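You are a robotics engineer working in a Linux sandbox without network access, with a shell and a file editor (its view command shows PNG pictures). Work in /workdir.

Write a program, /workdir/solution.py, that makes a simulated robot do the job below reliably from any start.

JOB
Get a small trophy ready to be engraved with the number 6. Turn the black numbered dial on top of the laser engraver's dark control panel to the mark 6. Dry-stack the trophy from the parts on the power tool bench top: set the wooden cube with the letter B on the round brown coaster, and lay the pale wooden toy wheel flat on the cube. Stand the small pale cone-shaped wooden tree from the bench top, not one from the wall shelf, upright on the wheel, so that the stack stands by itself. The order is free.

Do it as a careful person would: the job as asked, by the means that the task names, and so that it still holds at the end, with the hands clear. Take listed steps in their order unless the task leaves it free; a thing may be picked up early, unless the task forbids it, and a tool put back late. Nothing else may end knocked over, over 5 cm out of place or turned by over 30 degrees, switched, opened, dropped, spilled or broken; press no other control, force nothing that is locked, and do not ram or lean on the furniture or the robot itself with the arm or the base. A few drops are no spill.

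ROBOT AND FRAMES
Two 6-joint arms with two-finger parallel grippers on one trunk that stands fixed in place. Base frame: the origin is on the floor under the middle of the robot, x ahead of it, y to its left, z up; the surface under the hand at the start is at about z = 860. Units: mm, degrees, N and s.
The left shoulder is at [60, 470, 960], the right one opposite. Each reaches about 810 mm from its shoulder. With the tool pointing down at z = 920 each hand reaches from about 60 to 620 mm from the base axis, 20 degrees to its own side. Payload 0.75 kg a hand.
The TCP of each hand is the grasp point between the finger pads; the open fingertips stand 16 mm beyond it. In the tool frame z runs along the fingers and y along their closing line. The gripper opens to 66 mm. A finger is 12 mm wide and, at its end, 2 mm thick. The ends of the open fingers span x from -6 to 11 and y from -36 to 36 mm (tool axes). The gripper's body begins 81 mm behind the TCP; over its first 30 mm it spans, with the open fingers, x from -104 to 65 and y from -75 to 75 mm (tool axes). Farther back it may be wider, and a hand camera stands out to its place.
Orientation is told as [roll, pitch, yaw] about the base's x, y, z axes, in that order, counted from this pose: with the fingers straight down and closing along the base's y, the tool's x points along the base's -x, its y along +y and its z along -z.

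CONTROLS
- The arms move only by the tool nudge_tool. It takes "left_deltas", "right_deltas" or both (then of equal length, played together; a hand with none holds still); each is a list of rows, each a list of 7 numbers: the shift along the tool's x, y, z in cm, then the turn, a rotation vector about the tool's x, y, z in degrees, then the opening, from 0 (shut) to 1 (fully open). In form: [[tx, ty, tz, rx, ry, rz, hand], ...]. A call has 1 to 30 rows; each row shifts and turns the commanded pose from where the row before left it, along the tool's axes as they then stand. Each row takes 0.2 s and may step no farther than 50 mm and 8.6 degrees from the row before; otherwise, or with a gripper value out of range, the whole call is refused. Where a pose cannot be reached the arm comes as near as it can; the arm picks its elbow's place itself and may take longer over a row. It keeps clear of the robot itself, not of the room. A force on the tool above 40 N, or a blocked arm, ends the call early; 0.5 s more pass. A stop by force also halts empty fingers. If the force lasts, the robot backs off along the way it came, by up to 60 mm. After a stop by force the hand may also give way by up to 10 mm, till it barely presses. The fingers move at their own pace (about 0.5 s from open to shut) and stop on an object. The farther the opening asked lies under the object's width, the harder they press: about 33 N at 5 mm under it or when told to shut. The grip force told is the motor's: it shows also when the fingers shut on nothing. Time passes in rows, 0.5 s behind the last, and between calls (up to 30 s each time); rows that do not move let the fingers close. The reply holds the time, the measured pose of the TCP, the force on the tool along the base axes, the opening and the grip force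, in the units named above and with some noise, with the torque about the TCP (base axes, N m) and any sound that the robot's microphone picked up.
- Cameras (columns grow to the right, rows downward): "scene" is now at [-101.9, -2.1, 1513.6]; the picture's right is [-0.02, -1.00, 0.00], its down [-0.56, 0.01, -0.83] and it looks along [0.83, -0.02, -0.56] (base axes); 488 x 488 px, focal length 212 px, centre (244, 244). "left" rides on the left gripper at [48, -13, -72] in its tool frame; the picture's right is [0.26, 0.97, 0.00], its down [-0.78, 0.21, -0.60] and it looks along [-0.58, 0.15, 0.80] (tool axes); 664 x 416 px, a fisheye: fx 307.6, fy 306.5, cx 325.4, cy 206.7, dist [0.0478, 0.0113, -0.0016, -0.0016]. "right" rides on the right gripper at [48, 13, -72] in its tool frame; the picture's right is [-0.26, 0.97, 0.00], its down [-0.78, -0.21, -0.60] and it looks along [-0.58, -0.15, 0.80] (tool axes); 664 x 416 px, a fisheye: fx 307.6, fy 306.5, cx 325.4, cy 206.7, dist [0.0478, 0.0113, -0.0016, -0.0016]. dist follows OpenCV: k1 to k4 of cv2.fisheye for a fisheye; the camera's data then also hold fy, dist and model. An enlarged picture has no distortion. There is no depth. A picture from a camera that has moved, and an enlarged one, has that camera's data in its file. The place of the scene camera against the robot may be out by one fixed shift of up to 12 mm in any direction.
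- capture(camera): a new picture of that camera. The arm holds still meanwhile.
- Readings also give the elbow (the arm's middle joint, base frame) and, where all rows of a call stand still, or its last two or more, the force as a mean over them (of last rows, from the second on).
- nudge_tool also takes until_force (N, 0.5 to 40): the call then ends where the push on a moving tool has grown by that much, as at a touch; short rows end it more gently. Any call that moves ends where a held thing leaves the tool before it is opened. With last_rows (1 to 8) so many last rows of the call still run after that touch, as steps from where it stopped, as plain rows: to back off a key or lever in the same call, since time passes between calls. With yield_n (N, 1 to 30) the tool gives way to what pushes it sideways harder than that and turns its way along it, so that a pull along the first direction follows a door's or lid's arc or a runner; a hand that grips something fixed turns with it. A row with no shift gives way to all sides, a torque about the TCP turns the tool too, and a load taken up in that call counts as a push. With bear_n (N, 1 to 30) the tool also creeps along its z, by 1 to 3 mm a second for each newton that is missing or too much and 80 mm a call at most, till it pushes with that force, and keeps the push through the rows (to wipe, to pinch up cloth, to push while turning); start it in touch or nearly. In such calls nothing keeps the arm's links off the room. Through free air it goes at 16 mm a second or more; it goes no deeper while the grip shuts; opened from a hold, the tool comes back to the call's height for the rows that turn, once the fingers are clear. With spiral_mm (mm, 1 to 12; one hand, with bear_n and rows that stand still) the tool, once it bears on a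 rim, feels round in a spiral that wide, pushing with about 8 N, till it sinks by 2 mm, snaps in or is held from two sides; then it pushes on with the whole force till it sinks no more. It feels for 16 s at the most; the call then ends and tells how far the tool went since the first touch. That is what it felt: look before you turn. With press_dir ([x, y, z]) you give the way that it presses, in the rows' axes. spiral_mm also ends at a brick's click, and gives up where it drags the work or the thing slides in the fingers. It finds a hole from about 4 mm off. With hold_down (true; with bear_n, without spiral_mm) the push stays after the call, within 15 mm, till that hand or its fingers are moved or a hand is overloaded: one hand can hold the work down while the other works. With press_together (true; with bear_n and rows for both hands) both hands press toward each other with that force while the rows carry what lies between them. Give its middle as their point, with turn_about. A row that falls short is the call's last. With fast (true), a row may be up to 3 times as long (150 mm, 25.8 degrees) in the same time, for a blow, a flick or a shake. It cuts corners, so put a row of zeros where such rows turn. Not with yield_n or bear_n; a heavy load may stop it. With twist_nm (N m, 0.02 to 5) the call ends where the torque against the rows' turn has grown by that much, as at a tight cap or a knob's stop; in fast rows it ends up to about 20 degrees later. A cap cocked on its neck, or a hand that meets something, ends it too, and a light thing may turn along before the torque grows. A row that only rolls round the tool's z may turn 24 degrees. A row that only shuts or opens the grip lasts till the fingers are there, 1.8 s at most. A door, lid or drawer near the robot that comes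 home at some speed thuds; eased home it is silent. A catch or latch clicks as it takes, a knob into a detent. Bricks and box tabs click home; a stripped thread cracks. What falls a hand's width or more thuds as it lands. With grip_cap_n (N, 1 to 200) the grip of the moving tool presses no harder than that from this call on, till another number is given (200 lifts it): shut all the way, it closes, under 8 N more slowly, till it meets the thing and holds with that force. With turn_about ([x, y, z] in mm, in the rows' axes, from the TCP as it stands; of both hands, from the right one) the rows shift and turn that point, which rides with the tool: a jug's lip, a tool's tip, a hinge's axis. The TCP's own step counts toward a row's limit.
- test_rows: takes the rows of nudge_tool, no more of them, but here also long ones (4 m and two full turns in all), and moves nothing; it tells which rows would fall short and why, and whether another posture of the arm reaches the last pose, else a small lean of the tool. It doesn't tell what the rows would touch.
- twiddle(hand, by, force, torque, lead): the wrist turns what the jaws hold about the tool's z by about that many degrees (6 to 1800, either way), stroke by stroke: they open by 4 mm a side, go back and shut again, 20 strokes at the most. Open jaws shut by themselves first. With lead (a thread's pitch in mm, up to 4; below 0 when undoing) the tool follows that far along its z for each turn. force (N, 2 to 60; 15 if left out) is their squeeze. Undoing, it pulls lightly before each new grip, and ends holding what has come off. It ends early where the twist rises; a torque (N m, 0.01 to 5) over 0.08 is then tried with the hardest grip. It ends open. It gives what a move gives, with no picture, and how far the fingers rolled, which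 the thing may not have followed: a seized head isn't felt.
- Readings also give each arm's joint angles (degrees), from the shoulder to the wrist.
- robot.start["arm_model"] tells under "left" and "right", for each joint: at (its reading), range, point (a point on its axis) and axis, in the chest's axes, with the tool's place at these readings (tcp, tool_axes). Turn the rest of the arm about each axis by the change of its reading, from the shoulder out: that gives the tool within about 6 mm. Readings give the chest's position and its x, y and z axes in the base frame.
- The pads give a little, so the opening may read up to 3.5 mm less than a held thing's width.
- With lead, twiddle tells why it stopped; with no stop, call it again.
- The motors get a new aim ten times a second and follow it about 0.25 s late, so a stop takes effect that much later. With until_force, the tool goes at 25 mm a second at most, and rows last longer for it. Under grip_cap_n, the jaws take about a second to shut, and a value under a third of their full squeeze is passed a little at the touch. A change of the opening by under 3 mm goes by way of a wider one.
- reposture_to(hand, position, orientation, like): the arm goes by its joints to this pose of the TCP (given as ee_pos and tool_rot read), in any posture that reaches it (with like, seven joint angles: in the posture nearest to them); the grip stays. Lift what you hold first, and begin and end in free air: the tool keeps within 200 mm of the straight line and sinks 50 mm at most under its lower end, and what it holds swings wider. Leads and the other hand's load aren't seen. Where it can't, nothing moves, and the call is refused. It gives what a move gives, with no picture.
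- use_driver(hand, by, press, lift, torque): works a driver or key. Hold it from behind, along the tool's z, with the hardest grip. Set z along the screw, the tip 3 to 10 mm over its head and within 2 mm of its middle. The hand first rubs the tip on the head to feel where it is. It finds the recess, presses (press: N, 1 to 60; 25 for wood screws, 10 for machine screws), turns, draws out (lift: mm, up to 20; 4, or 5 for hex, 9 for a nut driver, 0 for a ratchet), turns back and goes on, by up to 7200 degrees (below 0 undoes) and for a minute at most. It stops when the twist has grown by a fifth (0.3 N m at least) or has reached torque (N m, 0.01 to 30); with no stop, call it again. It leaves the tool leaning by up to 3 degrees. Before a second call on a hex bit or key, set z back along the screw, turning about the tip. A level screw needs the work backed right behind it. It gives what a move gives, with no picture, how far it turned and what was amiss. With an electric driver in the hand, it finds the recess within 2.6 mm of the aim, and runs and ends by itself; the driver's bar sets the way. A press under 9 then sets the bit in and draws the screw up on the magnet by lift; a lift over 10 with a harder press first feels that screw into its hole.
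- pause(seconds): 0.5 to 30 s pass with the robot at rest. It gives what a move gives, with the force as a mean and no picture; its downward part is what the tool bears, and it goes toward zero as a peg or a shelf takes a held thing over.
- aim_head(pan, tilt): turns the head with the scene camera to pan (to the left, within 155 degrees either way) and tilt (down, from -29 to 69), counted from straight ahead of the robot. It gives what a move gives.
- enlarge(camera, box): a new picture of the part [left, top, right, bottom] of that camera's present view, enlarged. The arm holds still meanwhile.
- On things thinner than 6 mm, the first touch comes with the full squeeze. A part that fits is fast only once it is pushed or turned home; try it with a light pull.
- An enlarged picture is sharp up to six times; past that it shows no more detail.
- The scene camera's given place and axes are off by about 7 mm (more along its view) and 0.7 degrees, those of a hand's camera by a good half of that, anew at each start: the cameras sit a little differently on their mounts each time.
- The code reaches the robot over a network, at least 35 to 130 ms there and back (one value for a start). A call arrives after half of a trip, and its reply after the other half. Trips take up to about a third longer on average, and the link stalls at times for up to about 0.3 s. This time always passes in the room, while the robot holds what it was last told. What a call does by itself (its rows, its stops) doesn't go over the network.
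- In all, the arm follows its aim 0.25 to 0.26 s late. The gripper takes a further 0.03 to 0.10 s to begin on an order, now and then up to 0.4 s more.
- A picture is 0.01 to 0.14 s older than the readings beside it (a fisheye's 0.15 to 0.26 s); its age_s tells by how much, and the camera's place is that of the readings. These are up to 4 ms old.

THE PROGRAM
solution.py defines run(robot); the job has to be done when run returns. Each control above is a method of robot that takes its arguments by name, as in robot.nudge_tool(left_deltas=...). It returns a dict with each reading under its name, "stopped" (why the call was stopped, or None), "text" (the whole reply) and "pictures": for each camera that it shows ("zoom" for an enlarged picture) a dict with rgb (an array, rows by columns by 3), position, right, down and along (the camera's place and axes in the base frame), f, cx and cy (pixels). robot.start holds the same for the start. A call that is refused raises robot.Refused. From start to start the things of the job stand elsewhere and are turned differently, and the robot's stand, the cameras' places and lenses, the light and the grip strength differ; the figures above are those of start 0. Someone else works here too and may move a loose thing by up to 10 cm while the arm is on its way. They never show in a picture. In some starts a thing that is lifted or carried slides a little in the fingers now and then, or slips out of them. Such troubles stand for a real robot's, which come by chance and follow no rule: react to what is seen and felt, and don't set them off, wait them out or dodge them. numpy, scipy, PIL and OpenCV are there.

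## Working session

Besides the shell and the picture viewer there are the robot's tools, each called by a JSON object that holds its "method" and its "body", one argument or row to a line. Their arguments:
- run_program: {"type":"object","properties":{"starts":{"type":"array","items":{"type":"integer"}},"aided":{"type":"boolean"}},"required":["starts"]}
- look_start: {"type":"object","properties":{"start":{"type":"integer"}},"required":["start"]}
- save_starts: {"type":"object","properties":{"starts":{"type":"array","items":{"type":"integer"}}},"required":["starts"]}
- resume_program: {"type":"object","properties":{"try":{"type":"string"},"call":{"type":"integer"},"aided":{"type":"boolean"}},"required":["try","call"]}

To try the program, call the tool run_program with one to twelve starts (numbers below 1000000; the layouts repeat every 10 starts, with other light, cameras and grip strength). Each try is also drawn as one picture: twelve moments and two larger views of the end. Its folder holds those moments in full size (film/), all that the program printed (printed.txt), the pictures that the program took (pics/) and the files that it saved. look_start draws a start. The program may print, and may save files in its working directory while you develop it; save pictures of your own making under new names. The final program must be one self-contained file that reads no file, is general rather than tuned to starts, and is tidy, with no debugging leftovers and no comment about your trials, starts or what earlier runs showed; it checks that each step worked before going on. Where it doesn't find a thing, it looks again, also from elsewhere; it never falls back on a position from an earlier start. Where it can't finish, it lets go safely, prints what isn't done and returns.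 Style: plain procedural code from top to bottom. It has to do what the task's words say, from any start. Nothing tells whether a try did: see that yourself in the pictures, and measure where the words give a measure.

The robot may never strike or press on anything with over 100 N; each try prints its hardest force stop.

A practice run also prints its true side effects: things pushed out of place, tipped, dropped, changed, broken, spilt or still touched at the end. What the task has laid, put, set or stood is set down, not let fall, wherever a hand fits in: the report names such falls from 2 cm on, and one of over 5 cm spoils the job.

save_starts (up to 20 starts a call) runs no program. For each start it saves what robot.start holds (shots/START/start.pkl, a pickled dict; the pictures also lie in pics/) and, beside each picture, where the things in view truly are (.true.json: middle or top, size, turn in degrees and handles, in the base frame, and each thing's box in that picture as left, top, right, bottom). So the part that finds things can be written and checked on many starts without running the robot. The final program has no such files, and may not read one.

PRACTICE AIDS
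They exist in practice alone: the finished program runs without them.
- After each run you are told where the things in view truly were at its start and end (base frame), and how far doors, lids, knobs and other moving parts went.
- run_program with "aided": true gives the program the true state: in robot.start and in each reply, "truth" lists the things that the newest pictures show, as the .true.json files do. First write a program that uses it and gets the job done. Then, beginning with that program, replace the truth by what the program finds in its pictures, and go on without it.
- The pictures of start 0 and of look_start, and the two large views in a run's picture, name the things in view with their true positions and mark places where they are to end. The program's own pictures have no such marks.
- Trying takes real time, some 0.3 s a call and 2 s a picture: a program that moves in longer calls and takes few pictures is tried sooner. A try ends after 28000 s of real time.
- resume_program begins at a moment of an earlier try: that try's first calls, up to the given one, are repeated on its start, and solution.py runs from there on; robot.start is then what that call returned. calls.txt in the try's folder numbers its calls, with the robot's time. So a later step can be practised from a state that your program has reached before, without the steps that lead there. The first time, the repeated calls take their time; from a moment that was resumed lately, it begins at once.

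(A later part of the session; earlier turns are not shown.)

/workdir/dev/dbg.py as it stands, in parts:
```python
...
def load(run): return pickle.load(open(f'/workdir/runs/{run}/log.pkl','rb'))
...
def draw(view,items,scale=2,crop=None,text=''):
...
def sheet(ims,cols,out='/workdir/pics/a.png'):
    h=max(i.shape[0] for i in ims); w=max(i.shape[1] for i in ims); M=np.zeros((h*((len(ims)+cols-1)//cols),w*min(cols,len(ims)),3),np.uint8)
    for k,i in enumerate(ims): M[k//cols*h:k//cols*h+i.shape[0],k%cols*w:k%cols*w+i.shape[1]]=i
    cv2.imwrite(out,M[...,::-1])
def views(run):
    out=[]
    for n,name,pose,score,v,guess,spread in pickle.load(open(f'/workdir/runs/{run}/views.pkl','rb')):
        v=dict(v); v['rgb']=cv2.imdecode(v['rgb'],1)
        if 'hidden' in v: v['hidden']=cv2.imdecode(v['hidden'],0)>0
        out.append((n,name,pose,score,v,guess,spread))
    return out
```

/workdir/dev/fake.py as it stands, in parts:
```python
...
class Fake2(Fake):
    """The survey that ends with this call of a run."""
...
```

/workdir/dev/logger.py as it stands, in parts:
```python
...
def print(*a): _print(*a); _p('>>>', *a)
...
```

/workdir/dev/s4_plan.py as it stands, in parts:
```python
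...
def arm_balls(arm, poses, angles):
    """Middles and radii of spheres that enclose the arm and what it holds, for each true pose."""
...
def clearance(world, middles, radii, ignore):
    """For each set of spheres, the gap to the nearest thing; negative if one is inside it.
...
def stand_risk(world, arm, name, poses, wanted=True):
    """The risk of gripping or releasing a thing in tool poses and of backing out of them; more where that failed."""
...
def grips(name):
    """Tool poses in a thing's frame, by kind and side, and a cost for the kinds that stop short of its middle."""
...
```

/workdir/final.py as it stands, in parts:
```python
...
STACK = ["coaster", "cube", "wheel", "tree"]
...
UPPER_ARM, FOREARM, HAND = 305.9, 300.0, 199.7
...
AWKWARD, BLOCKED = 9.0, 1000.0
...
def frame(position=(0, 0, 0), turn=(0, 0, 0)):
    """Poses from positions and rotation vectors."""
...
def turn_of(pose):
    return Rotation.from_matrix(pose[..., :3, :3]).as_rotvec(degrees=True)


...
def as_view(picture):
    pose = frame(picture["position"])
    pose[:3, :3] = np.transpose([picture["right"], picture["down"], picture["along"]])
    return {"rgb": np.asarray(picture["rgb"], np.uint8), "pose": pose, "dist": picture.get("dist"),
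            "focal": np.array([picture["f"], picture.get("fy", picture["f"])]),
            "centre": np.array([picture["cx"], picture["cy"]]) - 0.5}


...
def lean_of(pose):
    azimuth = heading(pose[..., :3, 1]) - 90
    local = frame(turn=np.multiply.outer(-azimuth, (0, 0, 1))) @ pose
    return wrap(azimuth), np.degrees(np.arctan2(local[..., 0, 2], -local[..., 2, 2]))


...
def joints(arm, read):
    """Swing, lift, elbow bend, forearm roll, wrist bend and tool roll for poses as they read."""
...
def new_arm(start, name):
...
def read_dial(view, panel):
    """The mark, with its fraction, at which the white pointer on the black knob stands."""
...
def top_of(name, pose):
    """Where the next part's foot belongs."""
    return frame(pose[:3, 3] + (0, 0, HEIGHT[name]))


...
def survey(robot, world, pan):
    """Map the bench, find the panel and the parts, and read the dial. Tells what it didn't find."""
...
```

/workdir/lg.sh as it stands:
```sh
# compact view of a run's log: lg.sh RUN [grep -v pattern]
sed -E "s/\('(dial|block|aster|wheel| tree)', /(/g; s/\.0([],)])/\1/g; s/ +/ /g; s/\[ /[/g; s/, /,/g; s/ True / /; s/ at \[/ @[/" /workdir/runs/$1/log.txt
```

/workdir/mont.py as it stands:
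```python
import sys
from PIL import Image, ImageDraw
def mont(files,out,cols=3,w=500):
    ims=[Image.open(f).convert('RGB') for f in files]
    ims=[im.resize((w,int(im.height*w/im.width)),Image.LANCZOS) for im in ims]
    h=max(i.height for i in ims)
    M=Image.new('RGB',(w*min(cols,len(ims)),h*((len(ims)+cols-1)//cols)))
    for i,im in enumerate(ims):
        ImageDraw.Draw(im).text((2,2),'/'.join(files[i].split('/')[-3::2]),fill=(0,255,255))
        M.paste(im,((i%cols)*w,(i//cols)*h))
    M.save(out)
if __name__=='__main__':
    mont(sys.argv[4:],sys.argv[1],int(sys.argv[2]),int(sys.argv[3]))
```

```bash
cd /workdir; sh lg.sh 018_start62 | grep -v "fit head [wtc]" | cut -c1-150; echo; sh lg.sh 018_start66 | grep -v " arm \[" | grep -A40 "PLAN tree" | grep -v "fit head [wpc]" | cut -c1-150
```

```text
[9 3s] fit head panel 0.38 [0.5 0.2 0. ] [0. 0. 0.1] @[674.5 229.2 1050. ]
[13 3s] SURVEY [] 3.05 1
[14 29s] go l 22 [624.9 235.7 1117.1] [-7. 48.] miss [0.1 0. 0.1] F22 [34. 48.]
[15 29s] look w 66.0
[15 29s] fit hand panel 0.49 [-0.3 -0.1 -0.2] [0.2 0. -0. ] @[661. 232.6 1045.3]
[15 29s] fit hand panel 0.49 [0.1 0. 0. ] [-0. -0. 0.] @[661.1 232.6 1045.4]
[15 29s] arm [12.3 -0.4 3.9] [-2.1 -1. -0.8]
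[16 32s] go l 6 [651.4 232.2 1093. ] [-7. 48.] miss [0.7 0.1 -0.1] F24 [38. 47.]
[17 32s] look w 66.0
[17 32s] fit hand panel 0.48 [-0.4 0. 0.3] [0.1 0.2 -0.3] @[675. 229.1 1050.1]
[17 32s] fit hand panel 0.48 [0. -0. -0.] [0. 0. 0.] @[675. 229.1 1050. ]
[17 32s] arm [11.6 -0.5 3.8] [-1.8 -1.1 -0.7]
[18 36s] go l 4 [669.1 229.9 1076.9] [-7. 48.] miss [-1.4 -0.8 -0.5] F24 [42. 43.]
[20 39s] grip 0 31.4 [667.7 229.7 1077.6] F [-9.7,4.5,-0.3]
[21 42s] go l 11 T [668.9 233. 1077.6] [-38. 48.] miss [-1.6 -3.4 -2.9] F28 [43. 42.]
[23 45s] grip 66.0 66.0 [667. 229.2 1075.2] F [9.9,-3.5,5.1]
[24 48s] go l 8 [632.4 256.8 1115.7] [-39. 48.] miss [1.2 -0.1 -2.4] F25 [33. 50.]
[25 54s] go l 21 [311.8 469.9 1162. ] [-1. 1.] miss [-0.2 0.5 2.6] F15 [-8. 79.]
[32 55s] fit head panel 0.38 [0.5 0.2 0. ] [0. 0. 0.] @[674.5 229.2 1050. ]
[36 55s] SURVEY [] 4.15 1
[37 80s] go l 22 [624.9 222.6 1117.1] [8. 48.] miss [-0.6 1.1 0.6] F21 [40. 39.]
[38 80s] look w 66.0
[38 80s] fit hand panel 0.50 [-1.2 -0. 0.9] [0.8 0.2 0.5] @[675.5 231.1 1052.3]
[38 80s] fit hand panel 0.50 [-0.2 0. 0.1] [-0. 0. 0.] @[675.4 231.1 1052.4]
[38 80s] arm [11.6 -0.7 2.2] [-2.3 -0.2 -2.1]
[39 85s] go l 6 [651.4 226.1 1093. ] [8. 48.] miss [-0.4 -1.1 0.7] F20 [45. 36.]
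[40 85s] look w 66.0
[40 85s] fit hand panel 0.49 [-1.1 0.1 0.7] [0.7 0.5 0. ] @[674.2 229.1 1050.8]
[40 85s] fit hand panel 0.49 [0. -0. -0.] [0. 0. 0.] @[674.2 229.1 1050.8]
[40 85s] arm [11.7 -1. 1.3] [-2. -0.4 -1.6]
[41 88s] go l 5 [669.1 228.4 1076.9] [8. 48.] miss [-0.9 -0.1 -0.9] F27 [48. 33.]
[43 91s] grip 0 31.6 [667.8 228.2 1077.1] F [8.1,-4.4,4.6]
[44 96s] go l 19 T [669.9 234.1 1077.1] [-48. 48.] miss [-2.2 -4.7 -5.2] F33 [46. 37.]
[46 100s] grip 66.0 65.6 [667.1 229.9 1071.8] F [-16.4,4.2,-8.2]
[47 102s] go l 8 [638.3 262.9 1112.9] [-48. 47.] miss [1. -0.3 -2.8] F24 [38. 43.]
[48 109s] go l 21 [311.9 469.4 1159.5] [-2. 0.] miss [0.5 1.6 1.7] F16 [-8. 79.]
[55 110s] fit head panel 0.38 [0.6 0.2 0. ] [0. 0. 0.1] @[674.6 229.2 1050. ]
[59 110s] SURVEY [] 5.8 1
[59 110s] PLAN cube None False from [562. 132.9 860. ] [0. 0. 1.]
[59 110s] >>> No grip takes the cube to the stack.
[59 110s] >>> Not done: stack the cube,stack the wheel,stack the tree.

[118 259s] PLAN tree right direct from [423.9 -155.1 860.4] [-0. -0. 1.]
[119 278s] go r 19 [325. -178.9 985.6] [14. 21.] miss [-0.1 0.8 0.8] F12 [8. 99.]
[120 278s] look L w 65.8
[121 283s] go r 8 [383.7 -164.7 940.7] [14. 41.] miss [-1.1 1.4 -0.8] F12 [15. 108.]
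[122 283s] look L w 65.8
[122 283s] fit hand tree 0.57 [0.6 0.8 0.1] [-0. 0. -0.] @[424.5 -154.4 860.6]
[123 287s] go r 7 [407.4 -158.4 913.8] [14. 41.] miss [0.3 0.2 0.3] F13 [21. 106.]
[124 287s] look L w 65.8
[124 287s] fit hand tree 0.52 [0.2 0.1 -0. ] [-0. 0. -0.] @[424.7 -154.2 860.5]
[125 290s] go r 5 [423. -154.6 895.8] [14. 41.] miss [0.4 0.4 0.4] F10 [25. 104.]
[127 294s] grip 0 46.0 [424.1 -155.3 896.7] F [-0.8,-1.8,-0.1]
[128 296s] go r 5 [424.1 -155.3 916.7] [13. 42.] miss [-0.2 -1.1 -3.1] F10 [23. 103.]
[129 296s] look L w 46.0
[129 296s] fit hand tree 0.51 [-0.6 -0.8 0.2] [0.2 1.1 0.8] @[423.7 -156.5 878.1]
[129 296s] fit hand tree 0.51 [-0.6 -0.7 0.2] [0.2 1.1 -4.3] @[423.7 -156.4 878. ]
[129 296s] fit hand tree 0.51 [-0. -0.1 0. ] [-0.1 0. -0.9] @[423.7 -156.5 878.1]
[130 303s] >>> The right arm did not get through its move: stopped in row 15 (right hand): the held thing left the tool; the commanded pose is now the
[131 304s] go r 18 False [519.3 23.9 984. ] [49. 41.] miss [-27.6 -63.5 -8.4] F11 [38. 66.]
[133 307s] grip 66.0 66.0 [492.1 -39.2 976.5] F [4,4.6,0.8]
[134 311s] go r 13 [492.1 -39.2 1076.5] [34. 41.] miss [-1.3 -0.6 -0.3] F22 [36. 50.]
[135 318s] go r 25 [289.6 -446.3 1159.9] [2. 1.] miss [0. 1.9 1.8] F15 [-8. 79.]
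[143 319s] fit head tree 0.06 [-9.9 0.6 0. ] [0. 0. 0.] @[509.4 24.4 928. ]
[145 319s] fit head tree 0.14 [0.3 -0.5 0. ] [0. 0. 0.] @[543. -73.2 860. ]
[145 319s] fit head tree 0.14 [0. 0. 0.] [0. 0. 0.] @[543. -73.2 860. ]
[145 319s] fit head tree 0.20 [4.4 -6.5 1.6] [-15.4 -8.2 -0.9] @[547.4 -79.6 861.6]
[146 319s] fit head tree 0.06 [0. -0.1 0. ] [0. 0. 0.] @[482.5 -83.8 860. ]
[146 319s] fit head tree 0.06 [-0. -0. 0.] [0. 0. 0.] @[482.4 -83.8 860. ]
[146 319s] fit head tree 0.06 [-0.8 -0.4 0. ] [-0.3 1. 0.3] @[481.6 -84.2 860. ]
[147 319s] fit head tree 0.35 [0.1 0.4 0. ] [0.5 -0. 0.1] @[532.1 -75.8 888.6]
[147 319s] fit head tree 0.36 [-0. -0. 0.] [-0. -0. -0.] @[532.3 -75.8 888.4]
[147 319s] fit head tree 0.40 [0.3 -0. 0.6] [-0.1 1. -1.8] @[532.6 -75.9 889. ]
[148 319s] fit head tree 0.24 [-0.3 -0.1 0. ] [-1.6 0. -0.4] @[533.8 -74.3 888.6]
[148 319s] fit head tree 0.24 [0. -0. 0.] [-0.2 -0. -0. ] @[534.1 -74.4 888.4]
[148 319s] fit head tree 0.27 [-1.8 0.2 1.5] [-2. 2.7 3. ] @[532.3 -74.1 889.9]
[149 319s] fit head tree 0.15 [-0.2 -0. 0. ] [0.1 -0. -0. ] @[522.9 -78.3 885.9]
[149 319s] fit head tree 0.15 [0.1 0. 0. ] [0. 0. -0.] @[523.2 -78.3 885.7]
[149 319s] fit head tree 0.33 [-0.2 3.2 12.4] [1.4 20.6 -3.4] @[523. -75.1 898.2]
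--
[152 319s] PLAN tree None False from [532.3 -75.8 888.4] [1. 0.1 -0.2]
[152 319s] >>> No grip takes the tree to the stack.
[152 319s] >>> Not done: stack the tree.
```

```bash
cd /workdir && sh lg.sh 018_start61 | grep -E "PLAN|SURVEY|>>>|grip 0" | cut -c1-150;  sh lg.sh 018_start65 | grep -E "PLAN|SURVEY|>>>|grip 0" | cut -c1-150; python3 mont.py pics/a.png 2 640 runs/018_start66/film/11*.png runs/018_start62/film/11*.png
```

```text
[13 3s] SURVEY [] 3.0 1
[24 44s] grip 0 29.7 [540.1 173.9 1074.2] F [9.1,-6.3,0]
[41 64s] SURVEY [] 6.2 1
[41 64s] PLAN cube right direct from [296.8 52.7 860. ] [0. 0. 1.]
[51 104s] grip 0 38.8 [295.7 50.3 893. ] F [0.8,-1.4,0]
[74 136s] SURVEY [] 6.1 2
[74 136s] PLAN wheel right direct from [338.3 -51.4 860. ] [0. 0. 1.]
[83 173s] grip 0 46.5 [337.4 -52.7 880.1] F [-0.6,-2,-0.4]
[106 208s] SURVEY [] 6.1 3
[106 208s] PLAN tree right direct from [370.3 -171.6 860.5] [-0. 0. 1.]
[116 243s] grip 0 46.5 [370.6 -169.6 896.8] F [-0.9,-0.6,-0.3]
[119 254s] >>> The right arm did not get through its move: stopped in row 13 (right hand): the held thing left the tool; the commanded pose is now the
[141 269s] SURVEY [] 6.1 3
[141 269s] PLAN tree right direct from [358.1 -155.2 888.4] [-0.9 -0.4 -0.2]
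[151 351s] grip 0 45.1 [327.1 -167.4 880. ] F [-1.9,-3.4,-0.1]
[156 370s] >>> The wheel is not where it was seen.
[183 412s] SURVEY [] 6.2 3
[183 412s] PLAN tree right direct from [452.3 -123.3 888.4] [0.5 -0.8 -0.2]
[192 471s] grip 0 44.1 [472. -153.2 881.2] F [-11.7,-6.3,-0.3]
[233 551s] SURVEY [] 6.1 3
[233 551s] PLAN tree right direct from [421. -158.2 888.4] [-0.8 0.6 -0.2]
[238 611s] >>> The tree is not where it was seen.
[258 627s] SURVEY [] 6.1 3
[258 627s] PLAN tree left direct from [421. -158.2 888.4] [-0.8 0.6 -0.2]
[268 691s] grip 0 45.1 [399. -138.1 884.8] F [0.8,-3,-0.5]
[289 734s] SURVEY [] 6.15 4
[289 734s] >>> The dial is set and the trophy stands.
[13 3s] SURVEY [] 3.0 1
[20 35s] grip 0 31.6 [602.6 173.4 1080.8] F [-0.9,0,0]
[36 54s] SURVEY [] 5.0 1
[43 89s] grip 0 31.5 [602.9 174.9 1079.7] F [-6.8,4.5,0.8]
[59 106s] SURVEY [] 5.95 1
[59 106s] PLAN cube right direct from [373.2 39.9 860. ] [0. 0. 1.]
[71 153s] grip 0 38.9 [368.3 39.6 893.6] F [-5.4,-12.4,-0.3]
[74 161s] >>> The right arm did not get through its move: stopped in row 9 (right hand): the held thing left the tool; the commanded pose is now the m
[91 178s] SURVEY [] 5.95 1
[91 178s] PLAN cube right direct from [398.6 19.8 860. ] [0. 0. 1.]
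[101 223s] grip 0 38.9 [399.7 15.3 893.9] F [2.5,2.1,0]
[123 257s] SURVEY [] 5.95 2
[123 257s] PLAN wheel right direct from [399.1 -51.4 860. ] [0. 0. 1.]
[132 291s] grip 0 46.6 [396.3 -52.1 880.4] F [-1.9,-4.5,-0.3]
[151 322s] SURVEY [] 5.95 3
[151 322s] PLAN tree right direct from [429.3 -171.5 860.7] [-0. 0. 1.]
[160 356s] grip 0 45.7 [428.1 -170. 896.5] F [2.9,3.3,0.4]
[180 394s] SURVEY [] 5.95 4
[180 394s] >>> The dial is set and the trophy stands.
```

```bash
cd /workdir && sh lg.sh 018_start61 | sed -n '/^\[141 269s\] PLAN/,$p' | grep -v "fit head\| arm \[" | awk '!/fit hand tree/ || !s[$1]++' | cut -c1-135;  sh lg.sh 018_start61 | sed -n '1,/SURVEY \[\] 6.2/p' | grep -v "fit head"| cut -c1-135
```

```text
[141 269s] PLAN tree right direct from [358.1 -155.2 888.4] [-0.9 -0.4 -0.2]
[143 336s] go r 52 [280.3 -186.8 973.5] [-158. -36.] miss [-1.1 1.4 -0.8] F6 [0. 115.]
[144 336s] look L w 66.1
[145 339s] go r 5 [294. -181.3 932.1] [-158. -36.] miss [0.5 -0.8 0.5] F13 [6. 118.]
[146 339s] look L w 66.1
[146 339s] fit hand tree 0.41 [1.3 -0.6 -2.9] [-0.1 0. -0. ] @[359.5 -155.8 885.5]
[147 344s] go r 7 [314.9 -174. 900.1] [-158. -36.] miss [0.2 -0.9 0.6] F13 [13. 117.]
[148 344s] look L w 66.1
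[148 344s] fit hand tree 0.42 [-0.5 0.2 -0.4] [-0. 0. -0.] @[358.9 -155.6 885.1]
[149 348s] go r 5 [327.5 -168.5 880.2] [-158. -36.] miss [0. 1.1 -0.4] F14 [18. 116.]
[151 351s] grip 0 45.1 [327.1 -167.4 880. ] F [-1.9,-3.4,-0.1]
[152 354s] go r 5 [327.1 -167.4 900. ] [-158. -36.] miss [-0.6 -2.3 -3.9] F11 [16. 115.]
[153 354s] look L w 45.1
[153 354s] fit hand tree 0.41 [-1.6 1. 0.7] [-0.1 0.4 1. ] @[358.1 -157.3 902. ]
[155 370s] go r 36 [472.3 -55.2 981.2] [114. 68.] miss [1.8 -0.3 3.8] F7 [57. 46.]
[156 370s] look w 45.1
[156 370s] fit hand tree 0.45 [0.2 0. -0.1] [-0.2 -0.1 1.5] @[474. -53. 951.7]
[156 370s] fit hand wheel 0.21 [-3.6 7.3 -3.8] [0. 0. 0.] @[447. 1.1 910.2]
[156 370s] fit hand wheel 0.24 [-0.1 -0. -1.8] [-4.5 -0.7 -0.4] @[446.8 1.1 908.3]
[156 370s] >>> The wheel is not where it was seen.
[158 387s] go r 49 [470.8 -152.9 902.8] [-54. -36.] miss [-1.4 0.6 1.5] F27 [54. 51.]
[159 387s] look L w 43.8
[159 387s] fit hand tree 0.38 [-1.8 0.4 2.6] [-4.2 0.3 -0.7] @[448.3 -127.7 912.4]
[160 392s] go r 3 [470.4 -154.9 887.3] [-59. -35.] miss [1.6 1.7 1. ] F7 [55. 51.]
[161 394s] go r 1 [470.4 -154.9 887.3] [-59. -35.] miss [-1.4 -0.7 -0.9] F17 [55. 51.]
[162 397s] go r 7 T [470.4 -154.9 875.3] [-59. -35.] miss [0.8 1.6 2.1] F6 [56. 52.]
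[163 399s] go r 3 T [470.4 -154.9 871.3] [-59. -35.] miss [1.9 1.6 4.5] F17 [56. 53.]
[165 401s] grip 66.0 66.1 [472.5 -153. 876.1] F [-0.4,-0.9,-2]
[166 404s] go r 8 [491.8 -182.3 924.8] [-59. -36.] miss [-0.3 -0.8 -1.5] F9 [54. 46.]
[167 411s] go r 24 [287.7 -470. 1157.8] [2. 1.] miss [1.6 0. 1.9] F16 [-8. 79.]
[183 412s] SURVEY [] 6.2 3
[183 412s] PLAN tree right direct from [452.3 -123.3 888.4] [0.5 -0.8 -0.2]
[184 456s] go r 22 [498.2 -193.2 974.3] [-57. -28.] miss [-1.4 -0.4 1.8] F31 [52. 37.]
[185 456s] look L w 66.1
[186 460s] go r 5 [486.2 -175. 937.2] [-57. -28.] miss [1.9 1.2 2.6] F13 [51. 46.]
[187 460s] look L w 66.1
[187 460s] fit hand tree 0.34 [2.4 0.4 -2.5] [0.7 -0. 0.2] @[454.7 -122.9 885.9]
[188 464s] go r 7 [478.9 -160.7 903. ] [-57. -28.] miss [0.4 0.7 -0.1] F8 [52. 51.]
[189 464s] look L w 66.1
[189 464s] fit hand tree 0.37 [-0.5 -0.7 -0. ] [-0.3 -0. -0.1] @[454.1 -123.6 885.9]
[190 467s] go r 4 [472.4 -151.8 881.8] [-57. -28.] miss [0.5 -0.3 -0.8] F8 [53. 54.]
[192 471s] grip 0 44.1 [472. -153.2 881.2] F [-11.7,-6.3,-0.3]
[193 473s] go r 5 [472. -153.2 901.2] [-57. -28.] miss [-2.3 -1.2 -4.5] F10 [53. 52.]
[194 473s] look L w 44.1
[194 473s] fit hand tree 0.31 [-1.3 -2. 0.9] [-0.6 0.2 -1.1] @[449.2 -127.9 901.4]
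[196 486s] go r 31 [396.1 8.1 981.9] [-14. 76.] miss [-0.9 -1.8 -2.7] F32 [60. 45.]
[197 486s] look w 44.1
[197 486s] fit hand tree 0.42 [0.8 0.4 -0. ] [0.4 -0.4 -0.2] @[398. 5.6 945.2]
[197 486s] fit hand wheel 0.26 [-2.4 -36.9 -0.5] [0. 0. 0.] @[448.2 -43. 913.5]
[197 486s] fit hand wheel 0.45 [-3.8 1.4 2.5] [2.9 9.6 2. ] @[444.4 -41.7 915.9]
[198 493s] go r 8 [446.3 -4.7 982.1] [-14. 76.] miss [-1. 1.9 -1. ] F27 [54. 57.]
[199 493s] look w 43.4
[199 493s] fit hand tree 0.42 [-0.9 -0.3 -0.8] [-1.9 -0.1 -1.4] @[447.3 -4.2 946.3]
[199 493s] fit hand wheel 0.52 [39. -29.8 -3.6] [0.4 -0.1 -2.1] @[488.3 -35.6 910.5]
[200 499s] go r 6 [446.9 -5.5 982.9] [-13. 76.] miss [-0.2 -0.6 2.4] F6 [50. 64.]
[201 499s] look w 42.3
[201 499s] fit hand tree 0.42 [-2.5 -0.4 -1.3] [-3. 0.4 0.6] @[446.8 -6.6 949.3]
[201 499s] fit hand wheel 0.39 [13.6 -15.6 1.6] [-0.2 0.1 1. ] @[462.9 -21.3 915.8]
[202 505s] go r 4 [448.7 -6.9 984.2] [-13. 76.] miss [1.6 -1. -0.7] F19 [49. 66.]
[203 505s] look w 42.3
[203 505s] fit hand tree 0.39 [-0.2 0. -0.1] [-0. 0.1 0.2] @[450.9 -6.9 947.3]
[203 505s] fit hand wheel 0.50 [20.3 -14.3 7.3] [0.2 -0.1 -1.4] @[469.7 -20.1 921.4]
[205 522s] go r 45 [326.8 -42.3 900.1] [138. -28.] miss [0.2 0.3 1.2] F22 [43. 66.]
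[206 522s] look w 42.0
[206 522s] fit hand tree 0.41 [-0.1 -0.2 0.6] [0.3 0.4 1.4] @[354.6 -63.9 910.4]
[207 527s] go r 3 [326.7 -42.2 886.7] [138. -27.] miss [0.6 2.3 -0.9] F8 [43. 68.]
[208 528s] go r 1 [326.7 -42.2 886.7] [138. -27.] miss [0.3 -1.3 -0.2] F23 [43. 69.]
[209 531s] go r 7 T [326.7 -42.2 874.7] [138. -27.] miss [1.3 0.9 1.3] F7 [44. 69.]
[210 533s] go r 3 T [326.7 -42.2 870.7] [138. -27.] miss [1.7 0.9 1.7] F7 [44. 69.]
[211 534s] go r 3 T [326.7 -42.2 866.7] [138. -27.] miss [2.1 1.2 4.5] F12 [45. 69.]
[213 537s] grip 66.0 66.1 [329.9 -41.2 871.4] F [-3.4,-3.8,-3.1]
[214 540s] go r 8 [308.3 -24.1 924.7] [139. -27.] miss [-0.5 -0.7 1.5] F8 [41. 64.]
[216 550s] go r 36 [219.1 -374.6 1150.2] [2. 1.] miss [-0.6 -0.7 -0.6] F11 [-8. 80.]
[233 551s] SURVEY [] 6.1 3
[233 551s] PLAN tree right direct from [421. -158.2 888.4] [-0.8 0.6 -0.2]
[235 607s] go r 37 [353.8 -107.6 973.1] [143. -40.] miss [-0. 0.6 -0.8] F17 [32. 75.]
[236 607s] look w 66.1
[237 611s] go r 5 [362.9 -114.4 929.1] [143. -40.] miss [2.2 2.3 -0.1] F20 [35. 79.]
[238 611s] look w 66.1
[238 611s] fit hand tree 0.04 [-14.2 -6. -2.6] [-1.5 -0. -0.4] @[406.8 -164.2 885.8]
[238 611s] >>> The tree is not where it was seen.
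[239 616s] go r 8 [334. -89.1 974.9] [143. -40.] miss [-1.1 -1.1 -1.3] F8 [32. 74.]
[241 626s] go r 38 [219.1 -374.6 1150.2] [2. 1.] miss [-2. -0.7 -0.5] F17 [-8. 80.]
[258 627s] SURVEY [] 6.1 3
[258 627s] PLAN tree left direct from [421. -158.2 888.4] [-0.8 0.6 -0.2]
[260 676s] go l 31 [316.3 -79.3 976.5] [-37. 30.] miss [0.4 -1.8 3.6] F21 [46. 48.]
[261 676s] look L w 66.1
[262 681s] go l 9 [356.4 -109.5 920.1] [-37. 56.] miss [-1.7 -1.9 -0.1] F6 [52. 62.]
[263 681s] look L w 66.1
[263 681s] fit hand tree 0.39 [1.1 -0.1 -0.8] [-0.1 -0. -0. ] @[422. -158.2 887.6]
[264 684s] go l 6 [381.3 -127.6 899.1] [-37. 56.] miss [0.1 1.6 -0.6] F20 [58. 55.]
[265 684s] look L w 66.1
[265 684s] fit hand tree 0.44 [-0.4 0.6 0.1] [-0.2 -0. -0. ] @[421.6 -157.7 887.7]
[266 687s] go l 5 [396.7 -139.1 885.8] [-37. 56.] miss [1.2 0.2 0.8] F23 [63. 47.]
[268 691s] grip 0 45.1 [399. -138.1 884.8] F [0.8,-3,-0.5]
[269 693s] go l 5 [399. -138.1 904.8] [-37. 56.] miss [0.3 0.2 -4.9] F13 [61. 47.]
[270 693s] look L w 45.1
[270 693s] fit hand tree 0.50 [5.3 2.9 4.8] [-1.4 3. 2.2] @[425.7 -154.9 905.1]
[272 706s] go l 42 [448.4 -3.9 981.2] [-177. -51.] miss [0.5 0.6 0.2] F27 [52. 44.]
[273 706s] look L w 45.1
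[273 706s] fit hand tree 0.48 [-0.4 0.2 -0. ] [0.4 0.3 -0.8] @[445.3 -6. 952.6]
[274 711s] go l 4 [448.6 -3.9 968.2] [-176. -52.] miss [0. 0.1 1.2] F6 [53. 47.]
[275 713s] go l 7 T [448.6 -3.9 956.2] [-176. -52.] miss [1.5 -1.1 2.6] F19 [54. 48.]
[276 715s] go l 3 T [448.6 -3.9 952.2] [-176. -52.] miss [1.8 -1.2 6.5] F5 [54. 48.]
[278 718s] grip 66.0 65.8 [450.7 -4.9 959.5] F [0,0.9,-2.6]
[279 720s] go l 8 [402.9 -8.6 995.6] [-176. -53.] miss [0.3 1.4 -0.5] F20 [48. 52.]
[281 733s] go l 48 [292.9 482.3 1157.8] [2. -1.] miss [-2.6 1.1 0.5] F8 [-9. 80.]
[289 734s] SURVEY [] 6.15 4
[289 734s] >>> The dial is set and the trophy stands.
[13 3s] SURVEY [] 3.0 1
[14 28s] go l 20 [511. 168.7 1129. ] [15. 32.] miss [-0.3 0.1 0.9] F4 [41. 28.]
[15 28s] look w 66.1
[15 28s] fit hand panel 0.52 [0.1 -0. 0.3] [-0.2 0. 0. ] @[568.8 174.9 1052.8]
[15 28s] fit hand panel 0.52 [-0.1 -0. 0. ] [-0. -0. 0.] @[568.7 174.9 1052.8]
[15 28s] arm [-18.9 -0.4 0.6] [2.2 3.9 0.3]
[16 32s] go l 9 [529.4 173.7 1098.4] [15. 32.] miss [0.6 -0.6 -3. ] F10 [41. 36.]
[17 32s] look w 66.1
[17 32s] fit hand panel 0.48 [-0.7 -0.1 1.1] [1.1 0.4 0.2] @[543.3 176.5 1052.1]
[17 32s] fit hand panel 0.48 [0.1 0. -0.1] [-0. -0. -0.] @[543.4 176.5 1052. ]
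[17 32s] arm [-18.4 1.5 -1.5] [1.6 3.3 0. ]
[18 35s] go l 4 [541.7 177.1 1078.1] [15. 32.] miss [-0.2 -1.6 3.9] F6 [43. 35.]
[19 36s] go l 1 [541.7 177.1 1078.1] [15. 32.] miss [-0.1 1.7 -2.6] F6 [43. 36.]
[20 38s] go l 1 [541.7 177.1 1078.1] [15. 32.] miss [0.7 -0.3 2.2] F7 [43. 35.]
[21 39s] go l 1 [541.7 177.1 1078.1] [15. 32.] miss [0. -1.6 -2.3] F31 [43. 36.]
[22 41s] go l 1 [541.7 177.1 1078.1] [15. 32.] miss [-1.4 -0.4 -1. ] F7 [43. 36.]
[24 44s] grip 0 29.7 [540.1 173.9 1074.2] F [9.1,-6.3,0]
[26 52s] go l 31 T [540.4 182.1 1074.2] [-75. 32.] miss [1.5 -4.8 -2.5] F17 [42. 38.]
[28 54s] grip 66.0 66.1 [542.7 179.9 1071.7] F [-8.4,4.7,-7]
[29 57s] go l 8 [534. 209.4 1123.2] [-74. 31.] miss [-0.4 1.1 2.8] F10 [40. 31.]
[30 63s] go l 22 [282. 472.4 1156.9] [-0. -4.] miss [-1. -1.7 -1.1] F7 [-8. 80.]
[41 64s] SURVEY [] 6.2 1
```

```bash
cd /workdir/dev
cat > t18.py <<'E'
exec(open('fake.py').read()); import re,sys
from scipy.optimize import least_squares
st=pickle.load(open('/workdir/shots/0/start.pkl','rb')); A={h:new_arm(st,h) for h in('left','right')}
def vec(s): return np.array(s.split(),float)
def data(run):
    F=sorted((f[:-5] for f in glob.glob(f'/workdir/runs/{run}/pics/*.json') if f.endswith(('left.json','right.json'))),key=lambda f:int(os.path.basename(f).split('_')[0]))[2:]
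    L=open(f'/workdir/runs/{run}/log.txt').read().split('\n'); D={'left':[],'right':[]}; k=0; last=None
    for i,l in enumerate(L):
        if '] look' in l:
            f=F[k]; k+=1; h=f.split('_')[-1]; m=None
            if ' L ' in l: m=L[i-1]; kind='bench'
            else:
                for n in L[i+1:i+5]:
                    if 'arm True' in n: m=n; kind='panel'; break
                    if ' go ' in n: break
            if m is None: continue
            sh,tw=[vec(x) for x in re.findall(r'\[([-\d. ]+)\]',m)]
            j=json.load(open(f+'.json')); j['rgb']=np.zeros((2,2,3)); read=as_view(j)['pose']@np.linalg.inv(A[h]['camera'])
            true=frame(turn=tw)@read; true[:3,3]=read[:3,3]+sh; D[h].append((read,true,kind,float(l.split(' w ')[1].split()[0])))
    assert k==len(F),(k,len(F)); return D
if __name__=='__main__':
    ALL={r:data(r) for r in sorted(os.path.basename(p) for p in glob.glob('/workdir/runs/01[4578]_*'))}
    pickle.dump((ALL,A),open('looks.pkl','wb'))
    for r,D in ALL.items(): print(r,{h:len(v) for h,v in D.items()})
    for read,true,k,w in ALL['018_start61']['right']: print(joints(A['right'],read).round(0),(true-read)[:3,3].round(1),turn_of(true@np.linalg.inv(read)).round(1),turn_of(np.linalg.inv(read)@true).round(1),w)
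E
python3 t18.py
```

```text
014_start36 {'left': 4, 'right': 15}
014_start52 {'left': 4, 'right': 18}
015_start50 {'left': 5, 'right': 28}
015_start51 {'left': 4, 'right': 14}
015_start55 {'left': 40, 'right': 11}
015_start58 {'left': 0, 'right': 4}
017_start60 {'left': 2, 'right': 19}
017_start63 {'left': 2, 'right': 14}
017_start64 {'left': 20, 'right': 0}
017_start67 {'left': 17, 'right': 0}
018_start61 {'left': 7, 'right': 23}
018_start62 {'left': 4, 'right': 0}
018_start65 {'left': 4, 'right': 19}
018_start66 {'left': 2, 'right': 16}
018_start68 {'left': 12, 'right': 5}
018_start69 {'left': 12, 'right': 5}
[66. 29. 73. -0. 54.  1.] [-15.2   1.4   1.5] [ 0.7 -1.2  2.4] [-0.2 -1.1 -2.5] 66.1
[64. 37. 67.  0. 53.  1.] [-15.7   1.7   0.5] [ 0.5 -1.3  2.5] [-0.1 -1.  -2.7] 66.1
[64. 42. 66.  0. 49.  2.] [-15.5   1.5   0.5] [ 0.7 -1.5  2.3] [ 0.  -1.3 -2.5] 66.1
[64. 44. 62.  0. 51.  1.] [-15.6   1.3  -0.3] [ 0.7 -1.5  2.3] [ 0.1 -1.3 -2.5] 38.8
[49. 50. 49.  1. 58.  1.] [-15.    1.    0.4] [ 0.3 -1.6  2.5] [-0.1 -1.2 -2.7] 38.8
[54. 19. 81.  2. 61. -5.] [-14.7   2.5   0.8] [ 0.6 -1.3  2.5] [-0.1 -1.2 -2.6] 66.1
[54. 28. 82.  3. 51. -5.] [-14.2   2.6   1.1] [ 0.6 -1.2  2.4] [-0.1 -1.1 -2.5] 66.1
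[54. 32. 83.  2. 46. -4.] [-14.    2.4   0.8] [ 0.6 -1.2  2.3] [-0.1 -1.1 -2.4] 66.1
[54. 34. 81.  2. 47. -4.] [-14.3   2.7   0.6] [ 0.5 -1.3  2.3] [ 0.1 -1.1 -2.5] 46.5
[49. 53. 37. -1. 71.  2.] [-16.1   1.    0.4] [ 0.4 -1.5  2.7] [-0.1 -1.3 -2.8] 46.5
[ 42.   4. 106.   0.  43.   0.] [-13.5   2.    2. ] [-0.  -1.7  2.2] [ 0.  -1.2 -2.5] 65.8
[ 43.  10. 107.  -1.  36.   1.] [-12.6   2.6   1.2] [-0.1 -1.5  2.1] [ 0.  -1.1 -2.4] 65.8
[ 43.  16. 107.  -1.  30.   1.] [-12.2   2.9   1. ] [-0.1 -1.6  2.1] [ 0.1 -1.1 -2.4] 65.8
[ 43.  18. 105.  -1.  31.   1.] [-12.4   2.4   1.2] [-0.  -1.6  2.2] [-0.  -1.2 -2.4] 46.5
[  62.    0.  115.  -33.   42. -117.] [-15.1   2.4   0.2] [-0.3 -0.6  2.4] [ 1.   0.4 -2.3] 66.1
[  60.    6.  118.  -42.   34. -109.] [-14.1   2.5   0.2] [-0.6 -0.4  2.3] [ 0.8  0.1 -2.3] 66.1
[  57.   13.  117.  -48.   28. -103.] [-14.1   3.   -0.3] [-0.4 -0.7  2.3] [ 0.8  0.5 -2.2] 66.1
[  56.   16.  115.  -47.   28. -106.] [-12.7   2.6   0.3] [-0.6 -0.   2.4] [ 0.9 -0.2 -2.3] 45.1
[24. 54. 50. 35. 85. 75.] [-12.4   0.6  -0.4] [ 1.4 -1.7  2. ] [-0.6  0.2 -2.9] 43.8
[22. 52. 37. 27. 97. 83.] [-12.    1.8   0. ] [ 0.7 -1.3  2.5] [-0.1 -0.2 -2.9] 66.1
[24. 51. 46. 28. 88. 81.] [-11.7   1.8   0.2] [ 0.6 -1.3  2.4] [-0.1 -0.2 -2.8] 66.1
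[25. 52. 51. 28. 82. 80.] [-11.6   1.5   0.4] [ 0.9 -1.3  2.3] [-0.3  0.1 -2.8] 66.1
[27. 53. 51. 28. 82. 81.] [-13.2   0.3  -0.9] [ 1.7 -1.3  1.9] [-0.8  0.7 -2.6] 44.1
```

```bash
cd /workdir/dev && cat > t19.py <<'E'
exec(open('fake.py').read())
ALL,A=pickle.load(open('looks.pkl','rb'))
def slopes(arm,read,flex):
    ang=joints(arm,read); pose=frame(arm['shoulder']); cols=[]; tcp=read[:3,3]; fl=[]
    for a,axis,link in zip(ang,[2,1,1,2,1,2],[0,0,UPPER_ARM,FOREARM,0,HAND]):
        pose=pose@frame((0,0,link),a*np.eye(3)[axis]); ax=pose[:3,axis]; c=np.r_[np.radians(np.cross(ax,tcp-pose[:3,3])),ax]; cols.append(c)
        fl.append(c*np.cross(tcp-100*read[:3,2]-pose[:3,3],(0,0,-1))@np.ones(3)*0 if False else c*(np.cross(tcp-100*read[:3,2]-pose[:3,3],(0,0,-1))@ax)/400)
    cols+= [np.r_[e,0,0,0] for e in np.eye(3)]+[np.r_[np.radians(np.cross(e,tcp-(450,0,860))),e] for e in np.eye(3)]
    cols+= [np.r_[np.radians(np.cross(e,tcp-(read@arm['camera'])[:3,3])),e] for e in read[:3,:3].T]+[np.r_[e,0,0,0] for e in read[:3,:3].T]
    return np.array(cols+fl[1:5]).T
def ev(sig,noise,verbose=False,kinds=('bench','panel')):
    E=[];H=[];P=[]
    for r,D in ALL.items():
        for h,L in D.items():
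            N=np.diag(1/np.array(sig)**2.); b=np.zeros(len(sig)); last=None
            for read,true,kind,w in L:
                if kind not in kinds: continue
                J=slopes(A[h],read,1); y=np.r_[(true-read)[:3,3],turn_of(true@np.linalg.inv(read))]
                if last is not None and abs(joints(A[h],read)-last[0]).max()>20: E.append(J@np.linalg.solve(N,b)-y); H.append(last[1]-y)
                Wt=np.diag(1/np.array(noise)**2.); N+=J.T@Wt@J; b+=J.T@Wt@y; last=(joints(A[h],read),y)
            if len(L)>10: P.append(np.linalg.solve(N,b))
    f=lambda E:'%s mm %s deg'%(np.percentile(np.linalg.norm(np.array(E)[:,:3],axis=1),[50,80,95,100]).round(1),np.percentile(np.linalg.norm(np.array(E)[:,3:],axis=1),[50,80,95,100]).round(1))
    if verbose: print('hold',len(H),f(H)); print(np.mean(P,0).round(1)); print(np.std(P,0).round(1))
    print(f(E))
n=[1,1,1,.3,.3,.3]
ev([.5,.5,.5,1.5,1.5,2]+[10,10,4]+[.4]*3+[1]*3+[1]*3+[.5]*4,n,True)
ev([.5,.5,.5,1.5,1.5,2]+[10,10,4]+[.4]*3+[1]*3+[1]*3+[.001]*4,n)
ev([.5,.5,.5,1.5,1.5,2]+[10,10,4]+[.001]*3+[1]*3+[.001]*3+[.001]*4,n)
ev([.5,.5,.5,1.5,1.5,2]+[10,10,4]+[.001]*3+[.001]*3+[.001]*3+[.001]*4,n)
ev([1,1,1,1,1,1]+[10,10,4]+[.4]*3+[1]*3+[.001]*3+[.001]*4,n)
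ev([.5,.5,.5,1.5,1.5,2]+[10,10,4]+[.4]*3+[1]*3+[1]*3+[.5]*4,n,True,('bench',))
E
python3 t19.py
```

```text
hold 128 [ 2.8  5.   9.5 14.4] mm [1.  1.7 3.8 7. ] deg
[ 0.1  0.  -0.2 -0.5  0.2 -1.  -2.7  3.3 -1.  -0.  -0.1  0.  -0.  -0.2 -0.3  0.4  0.  -0.4  0.   0.   0.  -0. ]
[0.4 0.2 0.2 1.7 1.8 1.6 9.8 9.5 1.2 0.2 0.2 0.2 0.3 0.3 0.2 0.5 0.4 0.6 0.1 0.2 0.1 0.1]
[1.2 2.2 4.3 7.4] mm [0.3 0.6 1.2 3. ] deg
[1.3 2.2 4.2 7.4] mm [0.3 0.6 1.1 3. ] deg
[1.4 2.4 4.2 7.5] mm [0.3 0.6 1.2 3. ] deg
[1.5 2.5 3.7 6.6] mm [0.4 0.7 1.  2.3] deg
[1.3 2.4 4.6 9.3] mm [0.3 0.7 1.4 3.7] deg
hold 121 [ 2.7  5.   9.2 14.4] mm [1.  1.7 3.8 7. ] deg
[ 0.1  0.1 -0.2 -0.4  0.2 -1.  -3.   3.4 -1.1  0.  -0.1  0.   0.  -0.3 -0.3  0.3  0.  -0.3 -0.   0.   0.  -0. ]
[0.4 0.2 0.2 1.7 1.7 1.5 9.7 9.4 1.  0.2 0.2 0.2 0.3 0.3 0.3 0.4 0.4 0.5 0.1 0.2 0.1 0.1]
[1.2 2.1 3.6 7.4] mm [0.3 0.6 1.1 3. ] deg
```

```bash
cd /workdir/dev && cat > t13.py <<'E'
exec(open('fake.py').read())
ims=[]; V=views('018_start61')
for n in [156,197,203]:
    c=[v for v in V if v[0]==n]; ims.append(draw(c[-1][4],[(c[0][1],c[0][2]),('wheel',[x for x in c if x[1]=='wheel'][0][5])],1,None,'%d'%n))
c=[v for v in V if v[0]==17][-1]; ims.append(draw(c[4],[],1,None,'dial'))
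sheet(ims,2)
E
python3 t13.py
```

```text
(no output)
```

View /workdir/pics/a.png

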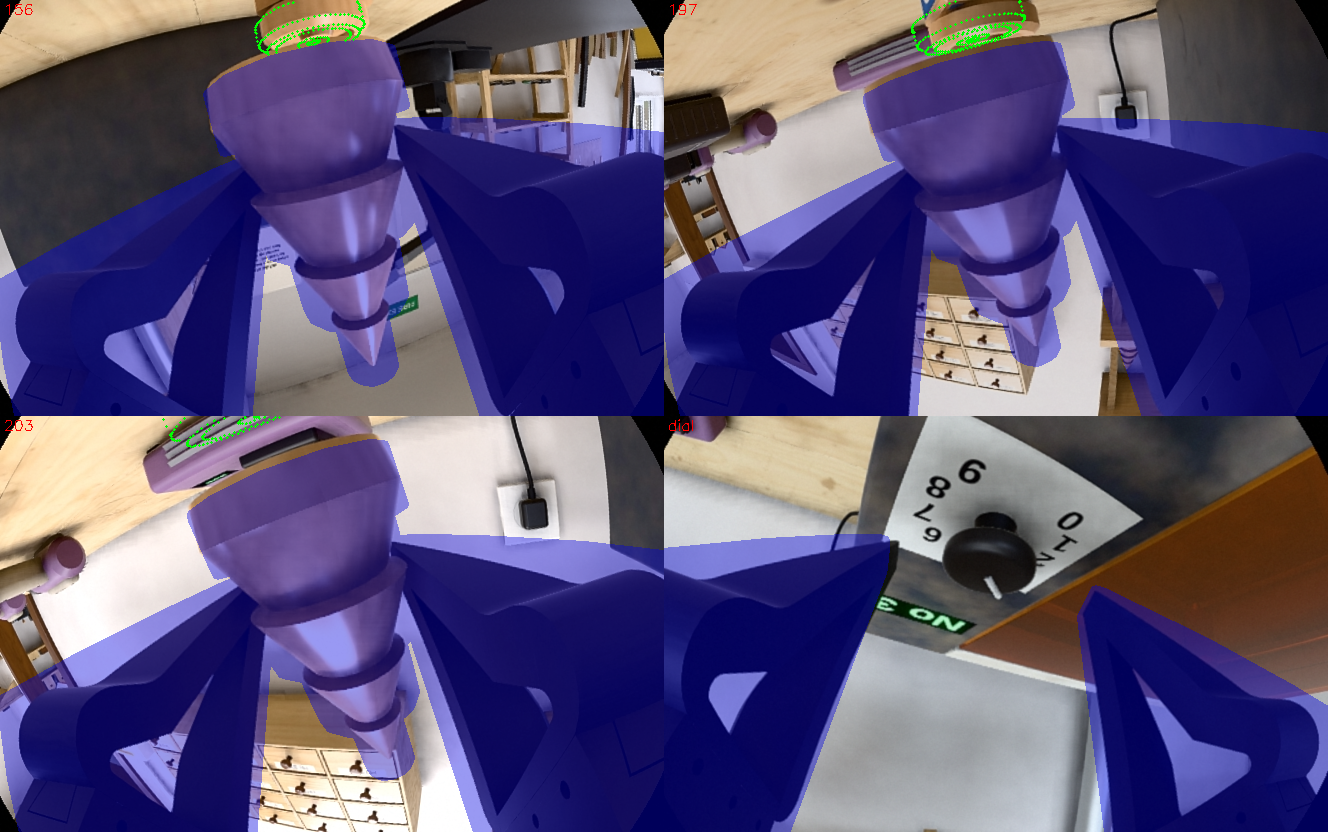

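```bash
cd /workdir/dev && cat > t20.py <<'E'
exec(open('fake.py').read()); exec(open('s4_plan.py').read()); exec(open('s5_job.py').read())
st=pickle.load(open('worlds.pkl','rb'))[15][1]
w={'stack':[]}; survey(Fake2('018_start62',59),w,0); pickle.dump(w,open('w_62.pkl','wb'))
w6={'stack':[]}; survey(Fake2('018_start66',13),w6,0); w6['stack']=[w6['stack'][0]]
for n in STACK[:2]: w6['stack'].append(top_of(n,w6['stack'][-1]))
survey(Fake2('018_start66',152),w6,0); pickle.dump(w6,open('w_66.pkl','wb')); print(len(w6['stack']),w6['poses']['tree'])
opt,c=grips('cube'); P=w['poses']['cube']@opt
for sh in (0,6,12,16):
    arm=new_arm(st,'right'); arm['shift']=np.array([sh,0,0.]); r=stand_risk(w,arm,'cube',P)+c; k=np.unravel_index(r.argmin(),r.shape); print(sh,r.min().round(1),np.round(lean_of(P[k])),c[k[0]],(r<BLOCKED).sum())
arm=new_arm(st,'right')
for k in range(len(P)):
    for s in range(4):
        az,t=lean_of(P[k,s])
        if abs(az-62)<10 and 55<t<90 and c[k,0]==1 and abs(P[k,s,2,1])<.1:
            p=P[k,s][None]; a=joints(arm,p); print(round(t),a.round(0),clearance(w,*arm_balls(arm,p,a),'cube').round(1))
import os
for run in sorted(os.path.basename(p) for p in glob.glob('/workdir/runs/01[478]_*')):
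    V=[v for v in views(run) if v[1]=='panel' and v[4]['dist'] is not None and v[6][0]==2]
    print(run,[(v[0],read_dial(v[4],v[2])) for v in V])
E
python3 t20.py; for r in /workdir/runs/01[478]_*; do grep -B1 "fit hand \(coaster\|cube\|wheel\)" $r/log.txt | grep -c "look  w [34]"; done | tr '\n' ' '
```

```text
3 [[ -0.26  -0.14   0.96 532.63]
 [ -0.08   0.99   0.12 -76.03]
 [ -0.96  -0.04  -0.27 889.36]
 [  0.     0.     0.     1.  ]]
0 1002.0 [-118.   84.] [0.] 0
6 6.3 [62. 60.] [1.] 2
12 5.1 [62. 60.] [1.] 3
16 4.4 [62. 60.] [0.25] 3
56 [[ 47.  86.   0.  19.  41. -23.]] [16.9]
60 [[ 47.  83.   8.  25.  33. -29.]] [11.5]
64 [[ 46.  78.  20.  38.  23. -42.]] [6.5]
68 [[ 46.  77.  26.  55.  18. -60.]] [-4.6]
72 [[ 46.  76.  30.  80.  15. -85.]] [-12.4]
76 [[  46.   76.   33.  105.   16. -109.]] [-20.1]
80 [[  46.   77.   34.  123.   19. -127.]] [-27.7]
84 [[  46.   78.   35.  135.   23. -139.]] [-35.2]
88 [[  46.   80.   35.  142.   27. -146.]] [-42.4]
014_start36 [(15, np.float64(3.1)), (17, np.float64(3.1)), (38, np.float64(4.85)), (40, np.float64(4.95))]
014_start52 [(15, np.float64(3.0)), (17, np.float64(3.15)), (38, np.float64(4.9)), (40, np.float64(4.8))]
017_start60 [(15, np.float64(2.95)), (17, np.float64(2.95))]
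017_start63 [(15, np.float64(3.1)), (17, np.float64(3.05))]
017_start64 [(15, np.float64(2.95)), (17, np.float64(2.95))]
017_start67 [(15, np.float64(3.0)), (17, np.float64(3.0))]
018_start61 [(15, np.float64(3.0)), (17, np.float64(3.1))]
018_start62 [(15, np.float64(3.0)), (17, np.float64(3.05)), (38, np.float64(4.05)), (40, np.float64(3.95))]
018_start65 [(15, np.float64(3.05)), (17, np.float64(3.1)), (38, np.float64(5.1)), (40, np.float64(4.95))]
018_start66 [(15, np.float64(3.1)), (17, np.float64(2.95))]
018_start68 [(15, np.float64(3.05)), (17, np.float64(3.15))]
018_start69 [(15, np.float64(3.0)), (17, np.float64(3.05))]
0 0 0 0 0 0 0 0 0 0 0 0 
```

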